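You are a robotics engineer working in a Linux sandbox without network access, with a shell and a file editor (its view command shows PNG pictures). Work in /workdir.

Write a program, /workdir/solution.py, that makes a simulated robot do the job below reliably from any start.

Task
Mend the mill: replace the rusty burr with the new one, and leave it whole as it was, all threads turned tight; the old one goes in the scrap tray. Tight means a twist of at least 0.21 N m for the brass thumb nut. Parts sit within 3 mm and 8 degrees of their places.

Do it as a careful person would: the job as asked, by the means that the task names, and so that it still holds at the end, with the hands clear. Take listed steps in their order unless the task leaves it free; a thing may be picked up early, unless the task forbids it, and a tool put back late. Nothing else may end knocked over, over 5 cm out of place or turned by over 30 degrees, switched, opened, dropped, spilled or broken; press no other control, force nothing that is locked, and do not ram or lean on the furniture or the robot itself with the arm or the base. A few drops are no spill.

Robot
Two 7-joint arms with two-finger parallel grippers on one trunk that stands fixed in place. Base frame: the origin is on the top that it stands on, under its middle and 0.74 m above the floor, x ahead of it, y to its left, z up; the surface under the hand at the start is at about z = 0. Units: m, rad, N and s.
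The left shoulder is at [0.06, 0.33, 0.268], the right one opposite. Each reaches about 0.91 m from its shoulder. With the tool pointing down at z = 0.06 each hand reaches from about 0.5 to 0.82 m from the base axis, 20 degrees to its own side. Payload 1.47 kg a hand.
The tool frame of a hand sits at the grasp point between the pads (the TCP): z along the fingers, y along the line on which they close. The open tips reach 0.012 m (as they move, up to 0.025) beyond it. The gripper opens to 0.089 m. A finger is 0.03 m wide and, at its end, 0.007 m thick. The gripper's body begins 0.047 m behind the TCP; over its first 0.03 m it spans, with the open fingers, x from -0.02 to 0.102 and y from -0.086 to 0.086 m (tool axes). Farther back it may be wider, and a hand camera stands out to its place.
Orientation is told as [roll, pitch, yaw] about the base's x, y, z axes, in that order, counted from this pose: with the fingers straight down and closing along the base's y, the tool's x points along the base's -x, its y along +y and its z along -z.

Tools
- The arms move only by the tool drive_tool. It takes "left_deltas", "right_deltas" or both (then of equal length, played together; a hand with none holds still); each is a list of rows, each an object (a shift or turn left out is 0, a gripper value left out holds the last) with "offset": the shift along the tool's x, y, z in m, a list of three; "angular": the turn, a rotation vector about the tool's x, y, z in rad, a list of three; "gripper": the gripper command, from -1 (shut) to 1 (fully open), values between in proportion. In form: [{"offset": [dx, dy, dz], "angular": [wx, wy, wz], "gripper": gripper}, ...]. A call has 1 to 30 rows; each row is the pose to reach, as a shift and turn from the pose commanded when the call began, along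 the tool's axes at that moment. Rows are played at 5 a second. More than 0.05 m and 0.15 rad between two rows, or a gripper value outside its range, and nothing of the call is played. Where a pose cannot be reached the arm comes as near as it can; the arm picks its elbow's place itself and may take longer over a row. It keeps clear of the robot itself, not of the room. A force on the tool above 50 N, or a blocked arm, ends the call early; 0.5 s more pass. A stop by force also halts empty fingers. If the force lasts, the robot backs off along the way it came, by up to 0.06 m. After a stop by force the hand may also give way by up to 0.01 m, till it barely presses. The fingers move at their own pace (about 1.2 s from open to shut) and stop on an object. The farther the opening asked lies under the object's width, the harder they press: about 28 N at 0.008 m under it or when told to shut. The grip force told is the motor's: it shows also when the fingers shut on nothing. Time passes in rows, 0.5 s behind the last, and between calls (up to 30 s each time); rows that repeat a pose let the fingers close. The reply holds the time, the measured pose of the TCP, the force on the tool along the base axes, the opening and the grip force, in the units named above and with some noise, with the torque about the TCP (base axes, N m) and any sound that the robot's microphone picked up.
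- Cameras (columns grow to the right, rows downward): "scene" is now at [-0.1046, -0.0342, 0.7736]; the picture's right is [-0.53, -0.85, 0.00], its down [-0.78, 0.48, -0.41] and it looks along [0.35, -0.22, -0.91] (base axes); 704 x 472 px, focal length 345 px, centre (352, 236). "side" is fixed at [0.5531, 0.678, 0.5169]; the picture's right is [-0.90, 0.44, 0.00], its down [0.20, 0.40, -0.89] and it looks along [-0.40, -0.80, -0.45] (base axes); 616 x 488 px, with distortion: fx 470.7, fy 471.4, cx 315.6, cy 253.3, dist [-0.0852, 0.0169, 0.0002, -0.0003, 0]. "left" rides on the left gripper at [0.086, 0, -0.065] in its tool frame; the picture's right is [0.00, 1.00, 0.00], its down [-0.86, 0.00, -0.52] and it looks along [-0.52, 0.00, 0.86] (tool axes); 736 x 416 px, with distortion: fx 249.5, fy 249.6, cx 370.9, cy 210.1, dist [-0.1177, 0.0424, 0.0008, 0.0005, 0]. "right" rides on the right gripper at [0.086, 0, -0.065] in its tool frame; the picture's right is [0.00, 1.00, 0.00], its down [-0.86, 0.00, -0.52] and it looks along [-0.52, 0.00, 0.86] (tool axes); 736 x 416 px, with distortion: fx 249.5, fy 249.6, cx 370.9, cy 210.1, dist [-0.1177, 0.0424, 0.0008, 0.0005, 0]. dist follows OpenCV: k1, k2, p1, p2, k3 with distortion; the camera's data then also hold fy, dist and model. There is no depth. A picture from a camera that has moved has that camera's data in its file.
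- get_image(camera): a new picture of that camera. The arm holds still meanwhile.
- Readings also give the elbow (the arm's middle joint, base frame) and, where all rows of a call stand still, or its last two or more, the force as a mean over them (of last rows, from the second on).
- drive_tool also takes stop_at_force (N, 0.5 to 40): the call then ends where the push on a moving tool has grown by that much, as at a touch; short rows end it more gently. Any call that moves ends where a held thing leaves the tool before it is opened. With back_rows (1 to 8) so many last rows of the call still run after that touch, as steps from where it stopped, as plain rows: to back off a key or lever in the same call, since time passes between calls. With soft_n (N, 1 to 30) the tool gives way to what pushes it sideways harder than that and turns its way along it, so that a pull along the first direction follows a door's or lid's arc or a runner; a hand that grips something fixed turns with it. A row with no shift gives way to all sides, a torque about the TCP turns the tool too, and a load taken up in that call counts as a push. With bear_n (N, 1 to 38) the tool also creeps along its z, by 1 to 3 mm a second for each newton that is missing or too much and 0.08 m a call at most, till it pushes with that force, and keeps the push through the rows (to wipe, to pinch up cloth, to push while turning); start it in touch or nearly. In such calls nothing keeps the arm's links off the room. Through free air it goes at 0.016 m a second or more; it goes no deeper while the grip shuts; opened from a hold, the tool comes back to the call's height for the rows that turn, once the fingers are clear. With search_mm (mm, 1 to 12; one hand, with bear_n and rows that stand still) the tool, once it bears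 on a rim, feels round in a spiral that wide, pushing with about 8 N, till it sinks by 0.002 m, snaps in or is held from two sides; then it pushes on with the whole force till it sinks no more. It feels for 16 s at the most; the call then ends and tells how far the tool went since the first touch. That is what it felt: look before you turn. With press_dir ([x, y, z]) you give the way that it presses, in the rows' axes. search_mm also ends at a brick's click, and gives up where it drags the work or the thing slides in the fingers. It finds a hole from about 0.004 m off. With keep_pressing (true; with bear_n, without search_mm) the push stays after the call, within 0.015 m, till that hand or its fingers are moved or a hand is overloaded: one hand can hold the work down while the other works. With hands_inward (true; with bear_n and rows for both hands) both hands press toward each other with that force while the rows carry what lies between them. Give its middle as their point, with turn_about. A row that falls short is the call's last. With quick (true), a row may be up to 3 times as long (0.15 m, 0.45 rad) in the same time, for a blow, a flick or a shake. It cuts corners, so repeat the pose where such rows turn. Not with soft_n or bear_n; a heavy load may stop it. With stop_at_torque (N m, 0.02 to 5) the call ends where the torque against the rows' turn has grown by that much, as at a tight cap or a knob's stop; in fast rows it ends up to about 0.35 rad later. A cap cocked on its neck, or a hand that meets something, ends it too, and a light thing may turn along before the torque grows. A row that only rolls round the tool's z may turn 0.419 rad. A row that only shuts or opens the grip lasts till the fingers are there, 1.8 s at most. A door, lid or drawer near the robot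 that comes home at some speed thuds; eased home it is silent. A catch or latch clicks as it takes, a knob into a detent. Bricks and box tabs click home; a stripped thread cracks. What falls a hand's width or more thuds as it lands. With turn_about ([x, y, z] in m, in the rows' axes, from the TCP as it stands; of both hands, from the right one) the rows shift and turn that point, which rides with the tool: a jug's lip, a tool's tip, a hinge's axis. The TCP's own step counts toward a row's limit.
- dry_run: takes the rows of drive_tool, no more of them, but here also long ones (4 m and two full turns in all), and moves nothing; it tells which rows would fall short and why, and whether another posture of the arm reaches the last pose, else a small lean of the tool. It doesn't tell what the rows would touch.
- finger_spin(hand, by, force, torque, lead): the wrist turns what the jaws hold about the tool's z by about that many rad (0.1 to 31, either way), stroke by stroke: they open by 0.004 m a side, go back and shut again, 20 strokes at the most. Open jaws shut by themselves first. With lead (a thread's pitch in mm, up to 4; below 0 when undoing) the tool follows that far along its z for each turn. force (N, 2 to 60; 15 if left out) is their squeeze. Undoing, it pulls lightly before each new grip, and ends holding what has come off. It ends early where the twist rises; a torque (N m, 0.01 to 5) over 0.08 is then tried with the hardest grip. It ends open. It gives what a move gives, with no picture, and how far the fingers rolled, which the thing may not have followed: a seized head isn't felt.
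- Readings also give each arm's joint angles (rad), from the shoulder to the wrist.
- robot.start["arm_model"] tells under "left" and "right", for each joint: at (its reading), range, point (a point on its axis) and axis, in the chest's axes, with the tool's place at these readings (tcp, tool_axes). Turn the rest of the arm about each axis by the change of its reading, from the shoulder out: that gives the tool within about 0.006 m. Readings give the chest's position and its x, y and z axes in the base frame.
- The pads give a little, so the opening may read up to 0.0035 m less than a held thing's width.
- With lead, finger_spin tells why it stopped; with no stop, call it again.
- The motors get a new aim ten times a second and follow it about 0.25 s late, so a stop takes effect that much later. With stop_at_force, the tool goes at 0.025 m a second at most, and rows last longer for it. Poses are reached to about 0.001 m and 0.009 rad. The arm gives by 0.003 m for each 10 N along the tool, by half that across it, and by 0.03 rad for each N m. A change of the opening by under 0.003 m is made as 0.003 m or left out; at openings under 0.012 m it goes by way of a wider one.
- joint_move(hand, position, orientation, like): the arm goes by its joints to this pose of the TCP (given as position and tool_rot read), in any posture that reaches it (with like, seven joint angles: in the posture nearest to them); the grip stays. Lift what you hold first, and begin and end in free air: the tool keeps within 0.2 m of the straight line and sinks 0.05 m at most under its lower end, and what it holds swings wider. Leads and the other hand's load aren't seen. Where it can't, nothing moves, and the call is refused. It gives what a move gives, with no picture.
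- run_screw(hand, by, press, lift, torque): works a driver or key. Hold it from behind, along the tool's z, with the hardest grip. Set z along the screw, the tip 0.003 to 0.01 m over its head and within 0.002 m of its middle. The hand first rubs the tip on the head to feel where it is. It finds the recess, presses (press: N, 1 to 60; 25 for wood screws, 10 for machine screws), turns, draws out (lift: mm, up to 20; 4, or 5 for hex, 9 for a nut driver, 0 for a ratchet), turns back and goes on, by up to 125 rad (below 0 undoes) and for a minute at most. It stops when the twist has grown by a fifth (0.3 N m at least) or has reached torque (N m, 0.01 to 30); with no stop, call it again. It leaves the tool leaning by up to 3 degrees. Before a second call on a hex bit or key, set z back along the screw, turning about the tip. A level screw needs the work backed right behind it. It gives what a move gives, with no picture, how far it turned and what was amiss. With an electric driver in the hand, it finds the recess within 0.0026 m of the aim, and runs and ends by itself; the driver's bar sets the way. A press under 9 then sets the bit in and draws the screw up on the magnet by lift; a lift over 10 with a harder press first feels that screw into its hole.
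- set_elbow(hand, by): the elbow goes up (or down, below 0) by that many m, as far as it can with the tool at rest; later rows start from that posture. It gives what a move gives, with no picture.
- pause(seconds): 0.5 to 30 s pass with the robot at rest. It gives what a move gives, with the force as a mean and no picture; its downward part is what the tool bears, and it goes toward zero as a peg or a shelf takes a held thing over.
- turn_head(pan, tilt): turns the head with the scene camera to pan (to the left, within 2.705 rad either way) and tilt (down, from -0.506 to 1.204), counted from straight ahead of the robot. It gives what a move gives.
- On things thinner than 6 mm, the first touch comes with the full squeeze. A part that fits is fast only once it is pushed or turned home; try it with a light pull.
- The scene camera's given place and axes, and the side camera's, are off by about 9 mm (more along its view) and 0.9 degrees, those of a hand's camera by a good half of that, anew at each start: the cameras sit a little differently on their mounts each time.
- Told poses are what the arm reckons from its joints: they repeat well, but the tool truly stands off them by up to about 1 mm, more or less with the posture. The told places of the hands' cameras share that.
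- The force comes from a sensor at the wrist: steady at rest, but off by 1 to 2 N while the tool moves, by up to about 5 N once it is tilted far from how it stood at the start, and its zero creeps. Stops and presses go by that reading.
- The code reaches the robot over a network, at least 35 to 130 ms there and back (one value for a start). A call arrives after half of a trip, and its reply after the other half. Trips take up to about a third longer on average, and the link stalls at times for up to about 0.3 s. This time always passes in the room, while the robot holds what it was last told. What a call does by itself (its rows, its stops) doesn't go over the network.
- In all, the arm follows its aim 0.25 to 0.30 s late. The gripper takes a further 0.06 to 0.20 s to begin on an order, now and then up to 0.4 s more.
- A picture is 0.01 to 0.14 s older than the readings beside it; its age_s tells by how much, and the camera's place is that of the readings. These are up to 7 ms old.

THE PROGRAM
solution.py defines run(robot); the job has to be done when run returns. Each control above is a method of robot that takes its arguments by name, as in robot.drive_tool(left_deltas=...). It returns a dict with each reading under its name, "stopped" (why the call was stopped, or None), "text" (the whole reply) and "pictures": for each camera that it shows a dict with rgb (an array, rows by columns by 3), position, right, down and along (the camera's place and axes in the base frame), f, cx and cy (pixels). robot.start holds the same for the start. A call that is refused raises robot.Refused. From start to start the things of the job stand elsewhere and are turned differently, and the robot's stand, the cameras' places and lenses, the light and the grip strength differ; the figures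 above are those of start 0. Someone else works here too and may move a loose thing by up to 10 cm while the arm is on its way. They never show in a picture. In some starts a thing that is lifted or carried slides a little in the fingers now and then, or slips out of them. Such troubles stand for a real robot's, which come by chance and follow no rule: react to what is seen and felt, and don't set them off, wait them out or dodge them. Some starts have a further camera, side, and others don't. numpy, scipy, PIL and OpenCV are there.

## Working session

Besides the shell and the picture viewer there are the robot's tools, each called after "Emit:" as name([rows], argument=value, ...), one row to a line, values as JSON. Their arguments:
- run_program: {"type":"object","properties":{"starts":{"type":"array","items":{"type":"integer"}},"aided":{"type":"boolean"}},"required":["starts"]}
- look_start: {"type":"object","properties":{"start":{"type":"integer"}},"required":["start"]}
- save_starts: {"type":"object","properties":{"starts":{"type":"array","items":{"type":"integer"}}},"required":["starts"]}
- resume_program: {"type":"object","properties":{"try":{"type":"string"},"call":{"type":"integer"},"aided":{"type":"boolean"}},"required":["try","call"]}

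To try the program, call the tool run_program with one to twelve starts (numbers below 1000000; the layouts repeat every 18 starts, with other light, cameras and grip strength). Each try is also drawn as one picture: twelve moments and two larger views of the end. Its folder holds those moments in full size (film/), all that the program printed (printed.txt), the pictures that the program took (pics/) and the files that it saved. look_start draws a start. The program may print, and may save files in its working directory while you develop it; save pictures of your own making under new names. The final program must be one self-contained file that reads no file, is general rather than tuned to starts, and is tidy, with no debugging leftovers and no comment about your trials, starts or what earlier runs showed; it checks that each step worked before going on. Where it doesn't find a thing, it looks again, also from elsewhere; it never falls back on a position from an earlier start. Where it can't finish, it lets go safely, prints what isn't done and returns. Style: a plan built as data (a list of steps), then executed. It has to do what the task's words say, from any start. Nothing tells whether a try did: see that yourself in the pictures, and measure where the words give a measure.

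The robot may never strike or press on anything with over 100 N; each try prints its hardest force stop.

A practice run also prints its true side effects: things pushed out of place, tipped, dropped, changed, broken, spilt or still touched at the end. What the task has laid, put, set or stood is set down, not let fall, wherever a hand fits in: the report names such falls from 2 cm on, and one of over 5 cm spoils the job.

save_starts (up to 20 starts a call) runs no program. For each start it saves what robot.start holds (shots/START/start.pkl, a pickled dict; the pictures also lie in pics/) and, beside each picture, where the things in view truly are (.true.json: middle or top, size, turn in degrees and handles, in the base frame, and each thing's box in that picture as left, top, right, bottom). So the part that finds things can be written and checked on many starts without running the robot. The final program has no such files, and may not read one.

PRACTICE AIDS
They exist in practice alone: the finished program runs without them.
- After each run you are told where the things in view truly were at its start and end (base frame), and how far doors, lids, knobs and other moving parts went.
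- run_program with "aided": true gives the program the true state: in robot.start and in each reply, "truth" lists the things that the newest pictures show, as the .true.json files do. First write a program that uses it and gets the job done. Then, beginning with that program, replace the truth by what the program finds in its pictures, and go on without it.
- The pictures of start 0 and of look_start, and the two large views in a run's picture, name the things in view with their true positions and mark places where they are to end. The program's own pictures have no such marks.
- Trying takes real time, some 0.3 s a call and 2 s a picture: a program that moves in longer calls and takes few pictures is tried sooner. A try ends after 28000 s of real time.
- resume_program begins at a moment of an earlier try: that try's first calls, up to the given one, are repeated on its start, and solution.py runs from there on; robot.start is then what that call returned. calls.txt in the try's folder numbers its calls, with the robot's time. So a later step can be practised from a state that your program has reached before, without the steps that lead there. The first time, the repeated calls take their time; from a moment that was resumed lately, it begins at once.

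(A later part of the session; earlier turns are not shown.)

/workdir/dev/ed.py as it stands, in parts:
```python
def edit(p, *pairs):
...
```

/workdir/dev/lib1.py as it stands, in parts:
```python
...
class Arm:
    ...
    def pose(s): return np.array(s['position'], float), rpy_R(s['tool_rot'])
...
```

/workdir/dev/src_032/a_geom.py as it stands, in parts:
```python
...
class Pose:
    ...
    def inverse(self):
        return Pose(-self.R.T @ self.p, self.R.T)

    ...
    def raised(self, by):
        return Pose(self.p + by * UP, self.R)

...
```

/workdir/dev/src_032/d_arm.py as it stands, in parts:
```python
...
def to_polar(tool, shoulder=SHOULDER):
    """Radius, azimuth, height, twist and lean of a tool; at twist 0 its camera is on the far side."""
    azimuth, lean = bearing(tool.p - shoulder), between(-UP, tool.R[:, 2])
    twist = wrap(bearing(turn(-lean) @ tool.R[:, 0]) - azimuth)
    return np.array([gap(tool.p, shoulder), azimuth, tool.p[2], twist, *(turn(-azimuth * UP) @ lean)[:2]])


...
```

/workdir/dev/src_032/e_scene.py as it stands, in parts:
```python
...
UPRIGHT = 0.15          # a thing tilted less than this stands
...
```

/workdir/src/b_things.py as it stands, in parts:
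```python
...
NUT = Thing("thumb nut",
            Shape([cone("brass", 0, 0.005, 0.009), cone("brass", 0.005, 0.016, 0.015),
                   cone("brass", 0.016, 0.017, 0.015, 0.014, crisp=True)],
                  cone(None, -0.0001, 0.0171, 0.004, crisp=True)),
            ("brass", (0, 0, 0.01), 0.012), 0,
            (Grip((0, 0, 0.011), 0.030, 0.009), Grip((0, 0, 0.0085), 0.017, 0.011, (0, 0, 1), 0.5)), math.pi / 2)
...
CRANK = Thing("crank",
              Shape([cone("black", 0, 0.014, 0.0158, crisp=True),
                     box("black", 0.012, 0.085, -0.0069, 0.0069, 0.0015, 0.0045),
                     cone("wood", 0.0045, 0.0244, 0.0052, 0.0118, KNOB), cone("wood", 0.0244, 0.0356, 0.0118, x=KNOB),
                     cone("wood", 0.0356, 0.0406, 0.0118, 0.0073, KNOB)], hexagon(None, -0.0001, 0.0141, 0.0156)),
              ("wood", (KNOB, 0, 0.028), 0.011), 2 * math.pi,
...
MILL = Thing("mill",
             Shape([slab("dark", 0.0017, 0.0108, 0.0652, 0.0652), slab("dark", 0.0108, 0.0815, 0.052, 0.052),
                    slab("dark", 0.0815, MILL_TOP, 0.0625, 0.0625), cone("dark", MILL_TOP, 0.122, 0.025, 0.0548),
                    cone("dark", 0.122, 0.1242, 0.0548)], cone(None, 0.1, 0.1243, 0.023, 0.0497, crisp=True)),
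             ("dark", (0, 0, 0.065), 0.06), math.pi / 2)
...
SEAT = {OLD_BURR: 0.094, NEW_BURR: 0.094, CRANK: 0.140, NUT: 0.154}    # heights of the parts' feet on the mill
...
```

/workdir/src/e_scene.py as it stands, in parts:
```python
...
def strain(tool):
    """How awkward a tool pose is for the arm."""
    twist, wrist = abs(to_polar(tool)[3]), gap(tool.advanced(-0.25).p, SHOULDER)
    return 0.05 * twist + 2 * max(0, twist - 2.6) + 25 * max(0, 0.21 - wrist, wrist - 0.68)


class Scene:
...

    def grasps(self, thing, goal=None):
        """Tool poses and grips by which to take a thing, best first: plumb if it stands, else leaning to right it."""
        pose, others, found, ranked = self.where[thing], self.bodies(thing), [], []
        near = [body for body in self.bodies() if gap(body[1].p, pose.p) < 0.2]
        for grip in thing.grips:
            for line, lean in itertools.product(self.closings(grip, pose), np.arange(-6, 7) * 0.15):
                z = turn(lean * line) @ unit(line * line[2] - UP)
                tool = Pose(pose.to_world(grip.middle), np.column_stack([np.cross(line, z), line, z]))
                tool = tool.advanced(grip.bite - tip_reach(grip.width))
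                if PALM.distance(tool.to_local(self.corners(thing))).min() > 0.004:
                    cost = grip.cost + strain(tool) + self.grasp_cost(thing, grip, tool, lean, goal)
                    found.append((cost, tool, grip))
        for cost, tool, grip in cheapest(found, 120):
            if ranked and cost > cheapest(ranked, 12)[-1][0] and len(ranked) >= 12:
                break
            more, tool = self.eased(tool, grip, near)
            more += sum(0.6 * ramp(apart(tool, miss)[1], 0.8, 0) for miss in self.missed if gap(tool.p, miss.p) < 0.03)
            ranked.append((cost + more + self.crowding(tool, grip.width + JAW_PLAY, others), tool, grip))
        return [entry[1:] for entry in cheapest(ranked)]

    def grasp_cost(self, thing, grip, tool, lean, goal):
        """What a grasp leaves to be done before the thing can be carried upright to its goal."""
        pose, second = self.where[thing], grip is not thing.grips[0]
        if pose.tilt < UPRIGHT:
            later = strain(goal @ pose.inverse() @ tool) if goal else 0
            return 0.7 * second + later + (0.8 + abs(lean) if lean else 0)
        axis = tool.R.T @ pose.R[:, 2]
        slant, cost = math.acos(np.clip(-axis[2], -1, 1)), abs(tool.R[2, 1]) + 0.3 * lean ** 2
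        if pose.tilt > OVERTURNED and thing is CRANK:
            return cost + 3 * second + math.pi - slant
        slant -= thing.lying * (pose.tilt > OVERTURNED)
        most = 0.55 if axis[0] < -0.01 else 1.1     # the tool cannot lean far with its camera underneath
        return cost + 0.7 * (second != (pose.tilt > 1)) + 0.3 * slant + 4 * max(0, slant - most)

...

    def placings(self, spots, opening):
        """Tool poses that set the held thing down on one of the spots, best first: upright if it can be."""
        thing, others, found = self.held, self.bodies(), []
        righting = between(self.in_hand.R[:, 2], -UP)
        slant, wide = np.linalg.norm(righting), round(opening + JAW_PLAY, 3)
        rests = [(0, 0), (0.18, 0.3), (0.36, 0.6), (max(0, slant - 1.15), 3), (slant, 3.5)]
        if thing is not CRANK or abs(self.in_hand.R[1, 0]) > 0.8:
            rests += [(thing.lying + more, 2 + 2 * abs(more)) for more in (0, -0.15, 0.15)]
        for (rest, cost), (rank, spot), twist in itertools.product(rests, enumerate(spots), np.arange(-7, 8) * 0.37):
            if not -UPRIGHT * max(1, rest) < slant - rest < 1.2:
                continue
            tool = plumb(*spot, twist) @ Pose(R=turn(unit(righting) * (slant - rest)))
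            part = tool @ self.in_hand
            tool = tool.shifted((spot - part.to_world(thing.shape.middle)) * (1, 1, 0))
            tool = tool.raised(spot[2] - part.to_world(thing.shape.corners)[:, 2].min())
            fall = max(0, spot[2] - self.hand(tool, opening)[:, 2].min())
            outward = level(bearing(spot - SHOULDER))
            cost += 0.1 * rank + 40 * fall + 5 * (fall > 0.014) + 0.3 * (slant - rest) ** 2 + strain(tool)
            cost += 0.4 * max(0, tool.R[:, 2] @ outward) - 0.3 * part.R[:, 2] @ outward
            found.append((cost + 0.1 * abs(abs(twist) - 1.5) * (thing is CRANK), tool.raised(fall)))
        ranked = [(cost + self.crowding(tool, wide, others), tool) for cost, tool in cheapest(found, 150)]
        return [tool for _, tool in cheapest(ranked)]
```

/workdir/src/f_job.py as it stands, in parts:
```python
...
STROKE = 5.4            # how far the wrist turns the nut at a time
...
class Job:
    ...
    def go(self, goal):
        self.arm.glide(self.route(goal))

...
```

```bash
cd /workdir; cat src/f_job.py
```

```text
# ------------------------------------------------------------------ the job

SURVEY = [(0.40, -0.25, -0.2), (0.36, -0.5, 0.0), (0.36, 0.05, -0.6)]      # x, y and twist of the survey's views
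WIDER_SURVEY = [(0.3, 0.12, -2.2), (0.5, -0.25, -2.2), (0.5, -0.4, 2.2), (0.3, -0.65, 2.2), (0.25, -0.6, 0.0)]
SURVEY_HEIGHT = 0.38
SEEN, SURE = 0.3, 0.42  # how well a fit has to be borne out: where the thing is expected, and anywhere
FAINT = 0.15            # and in the dark of the hopper
STROKE = 5.4            # how far the wrist turns the nut at a time
ADVANCE = PITCH * STROKE / (2 * math.pi)
TIGHT = 0.31            # N m
HANDOVER = Pose((0.30, -0.17, 0.35), np.array([[0.0, 1, 0], [1, 0, 0], [0, 0, -1]]))        # the crank, upside down
ON_KNOB = Pose((KNOB + 0.016, 0, 0.021), np.array([[0.0, 0, -1], [-1, 0, 0], [0, 1, 0]]))   # the left tool on it
KNOB_HEIGHT = 0.039


class Job:
    def __init__(self, robot):
        self.robot, self.camera, self.scene = robot, Camera(), Scene()
        self.arm, self.left = Arm(robot, "right"), Arm(robot, "left")

    # ---- moving

    def route(self, goal):
        """Poses round the shoulder to the goal that are clear of everything; a part is carried as low as may be."""
        scene, arm = self.scene, self.arm
        arc = [pose.at_height(min(arm.aim.p[2], goal.p[2])) if scene.held else pose for pose in arm.arc(goal)]
        floors = [min(CLEAR_OF_PARTS, 0.025 + 0.4 * gap(pose.p, arm.aim.p)) for pose in arc]
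        heights = [scene.cleared(pose, arm.opening, floor).p[2] for pose, floor in zip(arc, floors)]
        return through([arm.aim, *map(Pose.at_height, arc, ndimage.maximum_filter1d(heights, 3)), goal])

    def go(self, goal):
        self.arm.glide(self.route(goal))

    def first_in_reach(self, tools):
        """The index of the first of these tool poses that the arm can get to."""
        for k, tool in enumerate(tools[:40]):
            way = approach(tool)
            if self.arm.reaches(self.route(way[0])[::3] + way):
                return k
        self.straighten()
        raise Setback("the arm cannot get there")

    def straighten(self):
        radius, azimuth, *_ = to_polar(self.arm.tool)
        goal = from_polar(np.clip(radius, 0.32, 0.42), azimuth, SURVEY_HEIGHT, 0.0)
        self.go(goal)
        self.arm.straighten(goal)

    # ---- seeing

    def view(self):
        picture = self.robot.get_image(camera="right")["pictures"]["right"]
        return View(self.camera, picture, self.arm.tool, self.arm.opening)

    def views_from(self, tools):
        views = []
        for tool in tools:
            way = self.route(tool)
            if self.arm.reaches(way):
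                self.arm.glide(way)
                views.append(self.view())
        return views

    def sweep(self, places):
        """Views from high up; they also show more of the table."""
        self.straighten()
        views = self.views_from([plumb(x, y, SURVEY_HEIGHT, twist) for x, y, twist in places])
        self.scene.table.learn(views, self.scene.bodies())
        return views

    def look_round(self, point, above=0.11):
        """Views of a point from three sides, from as near as is safe."""
        azimuth = bearing(point - SHOULDER)
        farthest = min(0.6, (self.scene.wall - 0.11 - SHOULDER[0]) / max(math.cos(azimuth), 0.1))
        radius = np.clip(gap(point, SHOULDER), 0.25, farthest)
        tools = [self.scene.cleared(from_polar(radius, azimuth, point[2] + above, twist), self.arm.opening)
                 for twist in ((-0.8, 0, 0.8) if radius < 0.27 else (-1.6, 0, 1.6))]
        return self.views_from(tools if self.arm.twist < 0 else tools[::-1])

    def candidates(self, thing, views, near):
        """Places where the views suggest that the thing may be: on the table, or on the mill."""
        scene, (_, middle, radius) = self.scene, thing.mark
        places = table_places(0.016 if thing.grips else middle[2], 0.005)
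        places = places[scene.table.room(places) > -0.03 - radius]
        for foot in SHOULDERS.values():
            places = places[np.linalg.norm(places - foot, axis=1) > 0.1]
        if thing.grips:
            steps = np.arange(-18, 19) * 0.005
            places = np.vstack([places, grid(steps, steps, np.arange(0.095, 0.19, 0.01)) + scene.where[MILL].p])
        for shape, pose in scene.bodies(thing):
            places = places[shape.distance(pose.to_local(places)) > 0.004]
        doubt = 4 * np.maximum(0, -radius - scene.table.room(places))
        if near is not None:
            doubt += 0.3 * np.linalg.norm((places - near)[:, :2], axis=1)
        places = sightings(views, thing, places, scene.bodies(thing), 3, doubt)
        if thing is NEW_BURR and near is not None and gap(near, scene.where[MILL].p) < 0.07:
            places.extend(scene.where[MILL].to_world(ring(0.015, 0.125, 3)))    # steel mirrors the dark hopper
        return places

    def identify(self, thing, views, near):
        """Yields the pose and credit of each candidate; one that does not plainly stand is seen from close by."""
        others, guesses = self.scene.bodies(thing), []
        for place in self.candidates(thing, views, near):
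            nearest = sorted(views, key=lambda view: np.linalg.norm(view.eye.p - place))[:4]
            pose, credit = recognise(nearest, thing, place, others)
            if pose.tilt < UPRIGHT:
                yield pose, credit if credit > SURE else min(credit, SEEN)
            guesses.append((-credit, pose.to_world(thing.mark[1]) if credit > SEEN else place, pose))
            if credit > SURE:
                break
        for _, place, guess in cheapest(guesses, 2):
            if close := self.look_round(place):
                yield recognise(close, thing, place, others, [guess])

    def search(self, thing, near=None, views=()):
        """Looks for a thing in the given views, round where it was last, round the mill, then all over the table."""
        rounds = [lambda: views, lambda: self.look_round(near, 0.22) if near is not None else (),
                  lambda: self.look_round(self.scene.where[MILL].p, 0.3), lambda: self.sweep(SURVEY),
                  lambda: self.sweep(WIDER_SURVEY)]
        faint = []
        for seen in filter(None, (look() for look in rounds)):
            for pose, credit in self.identify(thing, seen, near):
                if credit > SEEN:
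                    return pose
                if credit > FAINT and pose.p[2] > MILL_TOP:
                    faint.append((-credit, pose))
        if not faint:
            raise Setback(f"the {thing.name} is not to be seen")
        return cheapest(faint)[0][1]

    def find(self, thing):
        if thing not in self.scene.where:
            self.scene.record(thing, self.search(thing, self.scene.lost.get(thing)))
            self.scene.table.learn((), self.scene.bodies())
        return self.scene.where[thing]

    def measure(self, view, thing, play, axes=np.eye(3)):
        scene = self.scene
        others = scene.bodies(thing) + (scene.held.body(view.tool @ scene.in_hand) if scene.held else [])
        return track([view], thing, scene.where[thing], play, others, axes)

    def confirm_mill(self, view, slack=0.0):
        """Measures the mill anew, taking a shift under slack for noise; if it is not there, looks for it."""
        old = self.scene.where[MILL]
        pose, credit = self.measure(view, MILL, ON_TABLE)
        if credit < SEEN:
            self.scene.move_mill(self.search(MILL, old.p))
            raise Setback("the mill is not where it was")
        if max(apart(pose, old) * np.array([1, 0.06])) > slack:
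            self.scene.move_mill(pose)
        return self.scene.where[MILL]

    def confirm(self, thing, least=SEEN):
        """Measures a thing anew where it should be; if it is not there, forgets it."""
        scene, view = self.scene, self.view()
        if scene.on_spindle(thing):
            self.confirm_mill(view, 0.0015)
            pose, credit = self.measure(view, thing, SAGGING if thing is CRANK else ON_SPINDLE, scene.where[thing].R)
        else:
            pose, credit = self.measure(view, thing, ON_TABLE)
        if credit < least * (FAINT / SEEN if scene.on_mill(thing) else 1):
            scene.forget(thing)
            raise Setback(f"the {thing.name} is not where it was")
        scene.record(thing, pose)
        return scene.where[thing]

    def check_hold(self, view):
        """Measures how the part sits in the fingers; a tilt too small to be sure of is left out."""
        scene = self.scene
        before = view.tool @ scene.in_hand
        pose, credit = track([view], scene.held, before, IN_HAND, (), view.tool.R)
        if np.linalg.norm(between(before.R[:, 2], pose.R[:, 2])) < 0.045:
            pose, credit = track([view], scene.held, before, IN_HAND * (1, 1, 1, 0, 0, 1), (), view.tool.R)
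        if credit > SEEN:
            scene.in_hand = view.tool.inverse() @ pose

    # ---- handling

    def grasp(self, thing, goal=None, by_sight=True):
        """Closes the fingers on a thing, following it by sight on the way down."""
        scene, arm = self.scene, self.arm
        planned = self.find(thing)
        grasps = scene.grasps(thing, goal)
        try:
            tool, grip = grasps[self.first_in_reach([tool for tool, _ in grasps])]
        except Setback:
            scene.forget(thing)
            raise
        arm.set_jaws(grip.width + JAW_PLAY)
        self.go(approach(tool)[0])
        for stage in (1, 2):
            blind = not by_sight or scene.is_hidden(thing, arm.tool.to_world(self.camera.mount.p))
            pose = planned if blind else self.confirm(thing, SEEN / stage)
            tool = tool.shifted(pose.to_world(grip.middle) - planned.to_world(grip.middle))
            if grip.across or math.sin(pose.tilt) > UPRIGHT:
                tool = tool.turned(rotvec(pose.R @ planned.R.T) * UP, pose.to_world(grip.middle))
            planned = pose
            blocked = arm.touch(approach(tool)[stage], 6, 0.005) and apart(arm.tool, tool)[0] > 0.005
            if blocked:
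                break
        else:
            arm.set_jaws(0)
        if blocked or not -0.004 < arm.opening - grip.width < 0.003:
            scene.missed.append(tool)
            scene.forget(thing)
            raise Setback(f"the fingers did not get hold of the {thing.name}")

    def take(self, thing):
        """Notes that the thing between the fingers now goes with the hand."""
        scene, arm = self.scene, self.arm
        scene.held, scene.in_hand, arm.hold = thing, arm.tool.inverse() @ scene.where.pop(thing), arm.opening

    def pick(self, thing, goal=None):
        scene, arm = self.scene, self.arm
        self.find(thing)
        if thing is NUT and scene.on_mill(NUT) and not scene.on_spindle(NUT):
            self.lay_aside(CRANK)
        self.grasp(thing, goal)
        if thing is NUT and scene.on_spindle(NUT):
            self.undo_thread()
        lift = scene.way_out(thing)
        self.take(thing)
        if arm.touch(arm.aim.shifted(lift), 12, 0.005):
            raise Setback(f"the {thing.name} is caught")
        if thing is CRANK and scene.in_hand.tilt < math.pi - OVERTURNED:
            self.turn_over()

    def release(self):
        """Opens the fingers and draws the hand back."""
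        scene, arm = self.scene, self.arm
        scene.record(scene.held, arm.tool @ scene.in_hand)
        scene.held = None
        arm.set_jaws(arm.opening + JAW_PLAY)
        arm.follow(through(approach(arm.aim)[::-1], step=0.02))

    def set_down(self, spots):
        """Sets the held thing down, upright if it can be, and sees where it has come to rest."""
        scene, arm, thing = self.scene, self.arm, self.scene.held
        self.check_hold(self.view())
        tools = scene.placings(spots, arm.opening)
        tool = tools[self.first_in_reach(tools)]
        self.go(tool.raised(0.025))
        if not arm.touch(tool.raised(-0.015), 3):
            raise Setback(f"the {thing.name} did not touch down")
        self.release()
        pose = scene.where[thing]
        if pose.tilt < 0.6:
            scene.record(thing, pose.turned(between(pose.R[:, 2], UP)).at_height(0))
        try:
            self.confirm(thing)
        except Setback:
            self.find(thing)
        if tool.R[2, 2] > -0.95:
            self.straighten()

    def turn_over(self):
        """Has the left hand roll the crank, which hangs upside down, and takes it back upright."""
        scene, left, hold = self.scene, self.left, HANDOVER @ ON_KNOB
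        self.check_hold(self.view())
        self.go(HANDOVER @ scene.in_hand.inverse())
        try:
            left.set_jaws(KNOB_HEIGHT + JAW_PLAY)
            left.swing(hold.advanced(-0.08), SURVEY_HEIGHT)
            left.touch(hold, 6, 0.005)
            left.set_jaws(0)
            if abs(left.opening - KNOB_HEIGHT) > 0.004:
                raise Setback("the left hand did not get hold of the crank")
            self.release()
            scene.forget(CRANK)
            left.hold = left.opening
            left.roll(math.pi, 0.2)
            scene.record(CRANK, left.tool @ ON_KNOB.inverse())
            self.grasp(CRANK, by_sight=False)
            self.take(CRANK)
        finally:
            left.set_jaws(KNOB_HEIGHT + JAW_PLAY)
            left.line(left.aim.advanced(-0.08))
            self.park_left_arm()

    def take_upright(self, thing, goal=None):
        """Gets a thing into the hand so that it hangs upright from a plumb tool, by its first grip."""
        scene = self.scene
        for _ in range(5):
            self.pick(thing, goal)
            pivot = scene.in_hand.to_world(thing.pivot)
            if math.pi - scene.in_hand.tilt < UPRIGHT and math.hypot(*pivot[:2]) < 0.01 and pivot[2] < 0.027:
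                return
            self.set_down(scene.free_spots(self.arm.tool.p))
        raise Setback(f"the {thing.name} will not stand upright")

    def hover(self, goals):
        """Carries the part to just above the spindle, lined up with the handiest of its poses on the mill."""
        scene, above = self.scene, SPINDLE_TOP + 0.012
        goal = min(goals, key=lambda goal: strain(scene.where[MILL] @ goal @ scene.in_hand.inverse()))
        self.go(scene.where[MILL] @ goal.at_height(above) @ scene.in_hand.inverse())
        view = self.view()
        self.check_hold(view)
        if math.pi - scene.in_hand.tilt > 2 * UPRIGHT:
            raise Setback(f"the {scene.held.name} has tilted in the fingers")
        tool = self.confirm_mill(view) @ goal @ scene.in_hand.inverse()
        self.arm.settle(tool.raised(above - goal.p[2]))
        return tool

    def lower(self, tool, tolerance):
        """Lowers the part till it bears, feeling for the hole if it stays too high."""
        arm = self.arm
        for feel in (True, True, False):
            arm.touch(Pose(np.append(arm.aim.p[:2], tool.p[2] - 0.005), arm.aim.R), 4)
            if arm.tool.p[2] < tool.p[2] + tolerance:
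                return
            if feel:
                arm.drive([{}] * 3, bear_n=5, search_mm=3)
        raise Setback(f"the {self.scene.held.name} does not go down")

    def check_seat(self, part):
        self.confirm(part)
        if not self.scene.is_seated(part):
            raise Setback(f"the {part.name} is not in its place")

    # ---- the thread

    def regrip(self, twist, rise=0.0):
        """Takes the nut anew, with the wrist wound to this twist, and notes that it will move by rise."""
        scene, arm, grip = self.scene, self.arm, NUT.grips[0]
        x, y, z = scene.where[NUT].to_world(grip.middle)
        arm.set_jaws(grip.width + 0.01)
        arm.roll(twist - arm.twist)
        arm.line(plumb(x, y, z + tip_reach(grip.width) - grip.bite, arm.twist))
        arm.set_jaws(0)
        if abs(arm.opening - grip.width) > 0.003:
            scene.forget(NUT)
            raise Setback("the thumb nut is not between the fingers")
        scene.where[NUT] = scene.where[NUT].at_height(np.clip(scene.where[NUT].p[2] + rise, SEAT[NUT], SPINDLE_TOP))

    def is_caught(self):
        """Whether the thread holds the nut against a light, steady pull."""
        height = self.arm.tool.p[2]
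        self.arm.drive([{}] * 5, bear_n=5, press_dir=[0, 0, -1])
        return self.arm.tool.p[2] < height + 0.002

    def undo_thread(self):
        """Eases the nut and runs it off; a stroke ends where the nut jams, so that the mill is not turned along."""
        scene, arm = self.scene, self.arm
        for stroke in range(14):
            start = arm.tool
            if not self.is_caught():
                scene.where[NUT] = scene.where[NUT].shifted(arm.tool.p - start.p)
                return
            self.regrip(-STROKE / 2, ADVANCE)
            eased = 0 if stroke else 0.2
            if eased:
                arm.roll(eased, 0.02)
            near = scene.where[NUT].p[2] > SEAT[NUT] + 7.5 * ADVANCE
            arm.roll(STROKE - eased, 0.2 if near else 0.4, ADVANCE, stop_at_torque=0.12)
        raise Setback("the thumb nut does not come off")

    def offer_nut(self):
        """Presses the nut lightly on the spindle and turns it by a stroke; tells whether the thread has taken it."""
        scene, arm = self.scene, self.arm
        wound = scene.where[MILL].inverse() @ plumb(*scene.where[MILL].p, STROKE / 2) @ scene.in_hand
        tool = self.hover([standing(0, 0, SPINDLE_TOP, wound.yaw)])
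        self.lower(tool, 0.002)
        arm.drive([{}] * 5, bear_n=3)
        for angles in np.linspace(0, -STROKE, 41)[1:].reshape(2, -1):
            arm.follow([tool.at_height(arm.aim.p[2]).turned(by * UP, scene.where[MILL].p) for by in angles], bear_n=3)
        return self.is_caught()

    # ---- the steps of the plan

    def park_left_arm(self):
        self.left.swing(from_polar(0.3, 0.62, 0.44, -2.2, shoulder=self.left.shoulder), 0.44)

    def survey(self):
        """Finds the mill, sets the camera's mount right on it, and finds the tray and the new burr."""
        self.scene = scene = Scene()
        arm = self.arm
        arm.line(arm.aim.at_height(max(arm.aim.p[2], SURVEY_HEIGHT)))
        views = self.sweep(SURVEY + (WIDER_SURVEY if self.camera.mount else []))
        mill = spot_mill(views)
        if mill is None:
            raise Setback("the mill is not to be seen")
        arm.set_jaws(0.05)
        for height, twist in ((0.31, 2.0), (0.24, 0.0), (0.205, -2.0)):
            arm.swing(plumb(*mill.p[:2], height, twist), height)
            views.append(self.view())
            mill = centre_on_nut(views, mill)
            if views[-1].patch("brass", mill.to_world((SEAT[NUT] + 0.011) * UP), 0.016) is None:
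                raise Setback("the thumb nut is not to be seen")
        mill, quality = fit(views, whole_mill(mill), mill, ON_TABLE, (), (10, 8, 6, 4, 3, 3, 2, 1.5), calibrate=True)
        if quality < 0.45:
            raise Setback("the mill is not seen clearly")
        scene.where = {MILL: mill} | {part: mill.raised(SEAT[part]) for part in (OLD_BURR, CRANK, NUT)}
        scene.table = Table(views, scene.bodies())
        for thing in (TRAY, NEW_BURR):
            scene.record(thing, self.search(thing, views=views))
        scene.table = Table(views, scene.bodies())

    def lay_aside(self, thing):
        scene = self.scene
        if not scene.on_table(thing):
            self.pick(thing)
            self.set_down(scene.free_spots(self.arm.tool.p))
        if not scene.on_table(thing):
            raise Setback(f"the {thing.name} is not on the table")

    def scrap(self, thing):
        scene = self.scene
        if not scene.in_tray(thing):
            self.take_upright(thing)
            self.go(plumb(*scene.where[TRAY].p[:2], 0.12, 0.0))
            try:
                self.confirm(TRAY)
            except Setback:
                self.find(TRAY)
            self.set_down([scene.where[TRAY].p + TRAY_FLOOR * UP])
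        if not scene.in_tray(thing):
            raise Setback(f"the {thing.name} is not in the tray")

    def seat_burr(self, burr):
        self.take_upright(burr)
        self.lower(self.hover([standing(0, 0, SEAT[burr], k * burr.period) for k in range(6)]), 0.004)
        self.release()
        self.arm.line(self.arm.aim.at_height(0.2))
        self.check_seat(burr)

    def seat_crank(self):
        """Puts the crank on the burr's hexagon and turns both to where the crank stood, taking up the play."""
        scene, arm = self.scene, self.arm
        self.take_upright(CRANK, scene.where[MILL].raised(SEAT[CRANK]))
        offset = wrap(scene.where[NEW_BURR].yaw - scene.where[MILL].yaw, NEW_BURR.period)
        self.lower(self.hover([standing(0, 0, SEAT[CRANK], offset)]), 0.004)
        mill = scene.where[MILL]
        stops = [arm.aim] + [arm.aim.turned((by - offset) * UP, mill.p) for by in (-0.14, 0.09, 0)]
        arm.follow(through(stops, angle_step=0.03), stop_at_torque=0.3)
        scene.record(NEW_BURR, mill.raised(SEAT[NEW_BURR]))
        self.release()
        self.check_seat(CRANK)

    def start_nut(self):
        """Sets the nut on the spindle and turns it till the thread holds it."""
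        scene = self.scene
        if scene.on_mill(NUT) and not scene.on_spindle(NUT):
            self.lay_aside(NUT)
        if not scene.is_seated(CRANK):
            self.seat_crank()
        self.take_upright(NUT)
        for _ in range(3):
            if self.offer_nut():
                self.release()
                return
        raise Setback("the thread does not take the thumb nut")

    def tighten(self):
        """Runs the nut down, and twists it till it has twice borne the torque."""
        scene, arm, borne = self.scene, self.arm, 0
        self.grasp(NUT)
        for _ in range(12):
            self.regrip(STROKE / 2, -ADVANCE)
            near = scene.where[NUT].p[2] < SEAT[NUT] + 2 * ADVANCE
            if arm.roll(-STROKE, 0.12 if near else 0.4, -ADVANCE, stop_at_torque=0.1):
                break
        for _ in range(8):
            self.regrip(1.0)
            borne += arm.roll(-0.5, 0.02, stop_at_torque=TIGHT) and "torque" in arm.stop
            if borne == 2:
                arm.set_jaws(0.05)
                arm.line(arm.aim.at_height(0.24))
                return
        raise Setback("the thumb nut does not get tight")

    def inspect(self):
        scene = self.scene
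        self.go(plumb(*scene.where[MILL].p[:2], 0.24, 0.0))
        for part in (CRANK, NUT):
            self.check_seat(part)
        if abs(wrap(scene.where[CRANK].yaw - scene.where[MILL].yaw)) > math.radians(8):
            raise Setback("the crank does not stand as it stood")

    def withdraw(self):
        self.go(plumb(*self.arm.tool.p[:2], SURVEY_HEIGHT, 0.0))

    # ---- when things go wrong

    def empty_hand(self):
        """Gets the hand clear and empty; a part that has slid in the fingers is lowered right where it is."""
        scene, arm = self.scene, self.arm
        if scene.held and not arm.hold:
            arm.set_jaws(0)
            if arm.opening > 0.005:
                arm.touch(arm.aim.at_height(0.02), 3)
            scene.lost[scene.held], scene.held = arm.tool.p * (1, 1, 0), None
        if not scene.held:
            arm.set_jaws(max(arm.opening + JAW_PLAY, 0.05))
        rise = min(0.05, scene.cleared(arm.aim, arm.opening, 0.025).p[2] - arm.aim.p[2])
        blocked = rise > 0.001 and arm.touch(arm.aim.raised(rise), 15, 0.005)
        if scene.held and blocked:
            self.release()
        elif scene.held:
            self.set_down(scene.free_spots(arm.tool.p))

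    def attempt(self, action, *things):
        """Carries out a step; after a setback it empties the hand, finds what is lost and takes the step up again."""
        for number in range(10):
            try:
                if number:
                    self.empty_hand()
                    for thing in list(self.scene.lost):
                        self.find(thing)
                action(self, *things)
                return True
            except (Setback, self.robot.Refused) as setback:
                print(f"setback: {setback}")
        return False

    def let_go(self):
        self.scene.lost.clear()
        self.attempt(Job.empty_hand)
        self.attempt(Job.withdraw)


PLAN = [
    ("move the left arm out of the way", Job.park_left_arm),
    ("find the mill, the scrap tray and the new burr", Job.survey),
    ("unscrew the thumb nut and lay it aside", Job.lay_aside, NUT),
    ("lift the crank off and lay it aside", Job.lay_aside, CRANK),
    ("put the rusty burr in the scrap tray", Job.scrap, OLD_BURR),
    ("put the new burr on the spindle", Job.seat_burr, NEW_BURR),
    ("put the crank back on", Job.seat_crank),
    ("start the thumb nut on its thread", Job.start_nut),
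    ("screw the thumb nut tight", Job.tighten),
    ("check that the mill is whole", Job.inspect),
    ("take the hand away", Job.withdraw),
]


def run(robot):
    job = Job(robot)
    for number, (_, action, *things) in enumerate(PLAN):
        if not job.attempt(action, *things):
            job.let_go()
            print("Not done: " + "; ".join(step[0] for step in PLAN[number:]))
            return
    print("The mill is mended.")
```

```bash
cd /workdir; cp -r src dev/src_034; cat > /tmp/e1.py <<'EOF'
import sys
sys.path.insert(0,'dev')
from ed import edit
edit('e_scene.py',
 ('''    def grasps(self, thing, goal=None):
        """Tool poses and grips by which to take a thing, best first: plumb if it stands, else leaning to right it."""''',
  '''    def grasps(self, thing, later=None):
        """Tool poses and grips by which to take a thing, best first: plumb if it stands, else leaning to right it.

        later(tool), if given, tells what a grasp of the standing thing will cost where the thing is to go.
        """'''),
 ('self.grasp_cost(thing, grip, tool, lean, goal)', 'self.grasp_cost(thing, grip, tool, lean, later)'),
 ('def grasp_cost(self, thing, grip, tool, lean, goal):', 'def grasp_cost(self, thing, grip, tool, lean, later):'),
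 ('''            later = strain(goal @ pose.inverse() @ tool) if goal else 0
            return 0.7 * second + later + (0.8 + abs(lean) if lean else 0)''',
  '''            return 0.7 * second + (later(tool) if later else 0) + (0.8 + abs(lean) if lean else 0)'''),
 ('''    def placings(self, spots, opening):
        """Tool poses that set the held thing down on one of the spots, best first: upright if it can be."""''',
  '''    def placings(self, spots, opening, wound):
        """Tool poses that set the held thing down on a spot, best first: upright, and the wrist wound as it is."""'''),
 ('''            found.append((cost + 0.1 * abs(abs(twist) - 1.5) * (thing is CRANK), tool.raised(fall)))''',
  '''            winding = abs(twist) - 1.5 if thing is CRANK else (twist - wound) * (slant < UPRIGHT)
            found.append((cost + 0.1 * abs(winding), tool.raised(fall)))'''),
)
edit('f_job.py',
 ('def grasp(self, thing, goal=None, by_sight=True):', 'def grasp(self, thing, later=None, by_sight=True):'),
 ('grasps = scene.grasps(thing, goal)', 'grasps = scene.grasps(thing, later)'),
 ('def pick(self, thing, goal=None):', 'def pick(self, thing, later=None):'),
 ('self.grasp(thing, goal)', 'self.grasp(thing, later)'),
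 ('scene.placings(spots, arm.opening)', 'scene.placings(spots, arm.opening, arm.twist)'),
 ('def take_upright(self, thing, goal=None):', 'def take_upright(self, thing, later=None):'),
 ('self.pick(thing, goal)', 'self.pick(thing, later)'),
 ('''        self.take_upright(CRANK, scene.where[MILL].raised(SEAT[CRANK]))
''', '''        seat = scene.where[MILL].raised(SEAT[CRANK])
        self.take_upright(CRANK, lambda tool: strain(seat @ scene.where[CRANK].inverse() @ tool))
'''),
 ('''        self.take_upright(NUT)
''', '''        self.take_upright(NUT, lambda tool: 0.12 * abs(to_polar(tool)[3] - STROKE / 2))
'''),
)
EOF
python3 /tmp/e1.py; grep -n "goal" src/e_scene.py src/f_job.py | head -40; cat dev/hooks.py | head -120; awk 'length>120' src/*.py
```

```text
src/e_scene.py:159:        """What a grasp leaves to be done before the thing can be carried upright to its goal."""
src/f_job.py:25:    def route(self, goal):
src/f_job.py:26:        """Poses round the shoulder to the goal that are clear of everything; a part is carried as low as may be."""
src/f_job.py:28:        arc = [pose.at_height(min(arm.aim.p[2], goal.p[2])) if scene.held else pose for pose in arm.arc(goal)]
src/f_job.py:31:        return through([arm.aim, *map(Pose.at_height, arc, ndimage.maximum_filter1d(heights, 3)), goal])
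src/f_job.py:33:    def go(self, goal):
src/f_job.py:34:        self.arm.glide(self.route(goal))
src/f_job.py:47:        goal = from_polar(np.clip(radius, 0.32, 0.42), azimuth, SURVEY_HEIGHT, 0.0)
src/f_job.py:48:        self.go(goal)
src/f_job.py:49:        self.arm.straighten(goal)
src/f_job.py:293:    def hover(self, goals):
src/f_job.py:296:        goal = min(goals, key=lambda goal: strain(scene.where[MILL] @ goal @ scene.in_hand.inverse()))
src/f_job.py:297:        self.go(scene.where[MILL] @ goal.at_height(above) @ scene.in_hand.inverse())
src/f_job.py:302:        tool = self.confirm_mill(view) @ goal @ scene.in_hand.inverse()
src/f_job.py:303:        self.arm.settle(tool.raised(above - goal.p[2]))


# ================= development hooks (not part of the final program) =================
import pickle, sys, time, traceback
LOG = open('log.txt', 'w'); TRUTH = {}; STATE = dict(n=0, clock=0.0, last=None, fresh={}); _print = print
TN = {NUT: 'brass thumb nut', CRANK: 'mill crank', OLD_BURR: 'rusty burr', NEW_BURR: 'new burr', MILL: 'coffee mill', TRAY: 'scrap tray'}
MID = {NUT: (0, 0, 0.0085), CRANK: (0.038, 0, 0.021), OLD_BURR: (0, 0, 0.0285), NEW_BURR: (0, 0, 0.0285), MILL: (0, 0, 0.083), TRAY: (0, 0, 0.0125)}
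def log(*a): _print(f"[{STATE['clock']:.0f}]", *a, file=LOG, flush=True)
def print(*a): log('!!', *a); _print(f"[{STATE['clock']:.0f}]", str(a[0])[:90])
def fm(v, k=1, n=0): return '(' + ','.join(f'{x * k:.{n}f}' for x in v) + ')'
def says(th, ps):
    t = STATE['fresh'].get(TN[th]); s = f'{th.name} {fm(ps.p, 1000)} y{math.degrees(ps.yaw):.0f} t{math.degrees(ps.tilt):.0f}'
    if t: s += ' err' + fm(np.r_[(ps.to_world(MID[th]) - t['centre']) * 1000, math.degrees(wrap(ps.yaw - math.radians(t['yaw']), th.period)) if th.period else 0, math.degrees(ps.tilt) - t['tilt']], 1, 1)
    return s
class Spy:
    def __init__(s, robot): s.r = robot; s.start = robot.start; s.Refused = robot.Refused; STATE['last'] = robot.start; s.calls = 0
    def __getattr__(s, name):
        def call(**kw):
            s.calls += 1
            r = getattr(s.r, name)(**kw)
            if name == 'get_image':
                STATE['n'] += 1; STATE['fresh'] = {t['name']: t for t in r.get('truth') or []}; tag = sys._getframe(2).f_code.co_name
                pickle.dump(dict(pic=r['pictures']['right'], last={k: v for k, v in STATE['last'].items() if k != 'pictures'}, truth=r.get('truth')), open(f"x_{STATE['n']:03d}_{tag}.pkl", 'wb'))
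                log(f"  #{s.calls} pic {STATE['n']} {tag}")
            elif name == 'dry_run':
                if 'every row' not in r['text']: log(f'  #{s.calls} dry', r['text'][:170].replace('\n', ' '))
            else:
                STATE['last'] = r; STATE['clock'] = r['clock']; rows = kw.get('right_deltas') or []
                f = sys._getframe(1)
                while f.f_code.co_name in ('drive', 'follow', 'glide'): f = f.f_back
                c = to_polar(Pose(r['right_position'], Rotation.from_euler('xyz', r['right_tool_rot']).as_matrix() @ FINGERS_DOWN))
                log(f"  #{s.calls} {f.f_code.co_name}/{len(rows)} p{fm(r['right_position'], 1000, 1)} tw{c[3]:.2f} ln{fm(c[4:], 1, 2)} F{fm(r['right_force'], 1, 1)} Tz{r['right_torque'][2]} w{r['right_width'] * 1000:.1f} q3={r['right_joint angles'][2]:.1f}", str(r['stopped'] or '').replace('stopped in row', 'S').replace(' (right hand)', '')[:60])
            return r
        return call
def spied(name):
    f = globals()[name]
    def g(views, thing, *a, **k):
        t0 = time.process_time(); pose, credit = f(views, thing, *a, **k); log(f'    {name}', says(thing, pose), f'credit {credit:.2f} {time.process_time() - t0:.1f}s'); return pose, credit
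    globals()[name] = g
spied('track'); spied('recognise')
_attempt = Job.attempt
def attempt(self, action, *things):
    log('==', action.__name__, *[t.name for t in things]); ok = _attempt(self, action, *things)
    if action is Job.survey and ok: log('   ', says(MILL, self.scene.where[MILL]), fm(self.camera.mount.p, 1000, 1))
    pickle.dump(dict(mount=self.camera.mount and (self.camera.mount.p, self.camera.mount.R), table=self.camera.table, where={t.name: (p.p, p.R) for t, p in self.scene.where.items()}, rooms=self.scene.table and self.scene.table.rooms), open(f"state_{action.__name__}.pkl", 'wb'))
    return ok
Job.attempt = attempt
_run = run
def run(robot):
    import os; log(os.getcwd(), os.getpid())
    try: _run(Spy(robot))
    except Exception: log(traceback.format_exc()); _print('EXC', traceback.format_exc()[-300:])
    _print(f"t={STATE['clock']:.0f} pics={STATE['n']} cpu={time.process_time():.0f} mem={__import__('resource').getrusage(0).ru_maxrss >> 10}")
```

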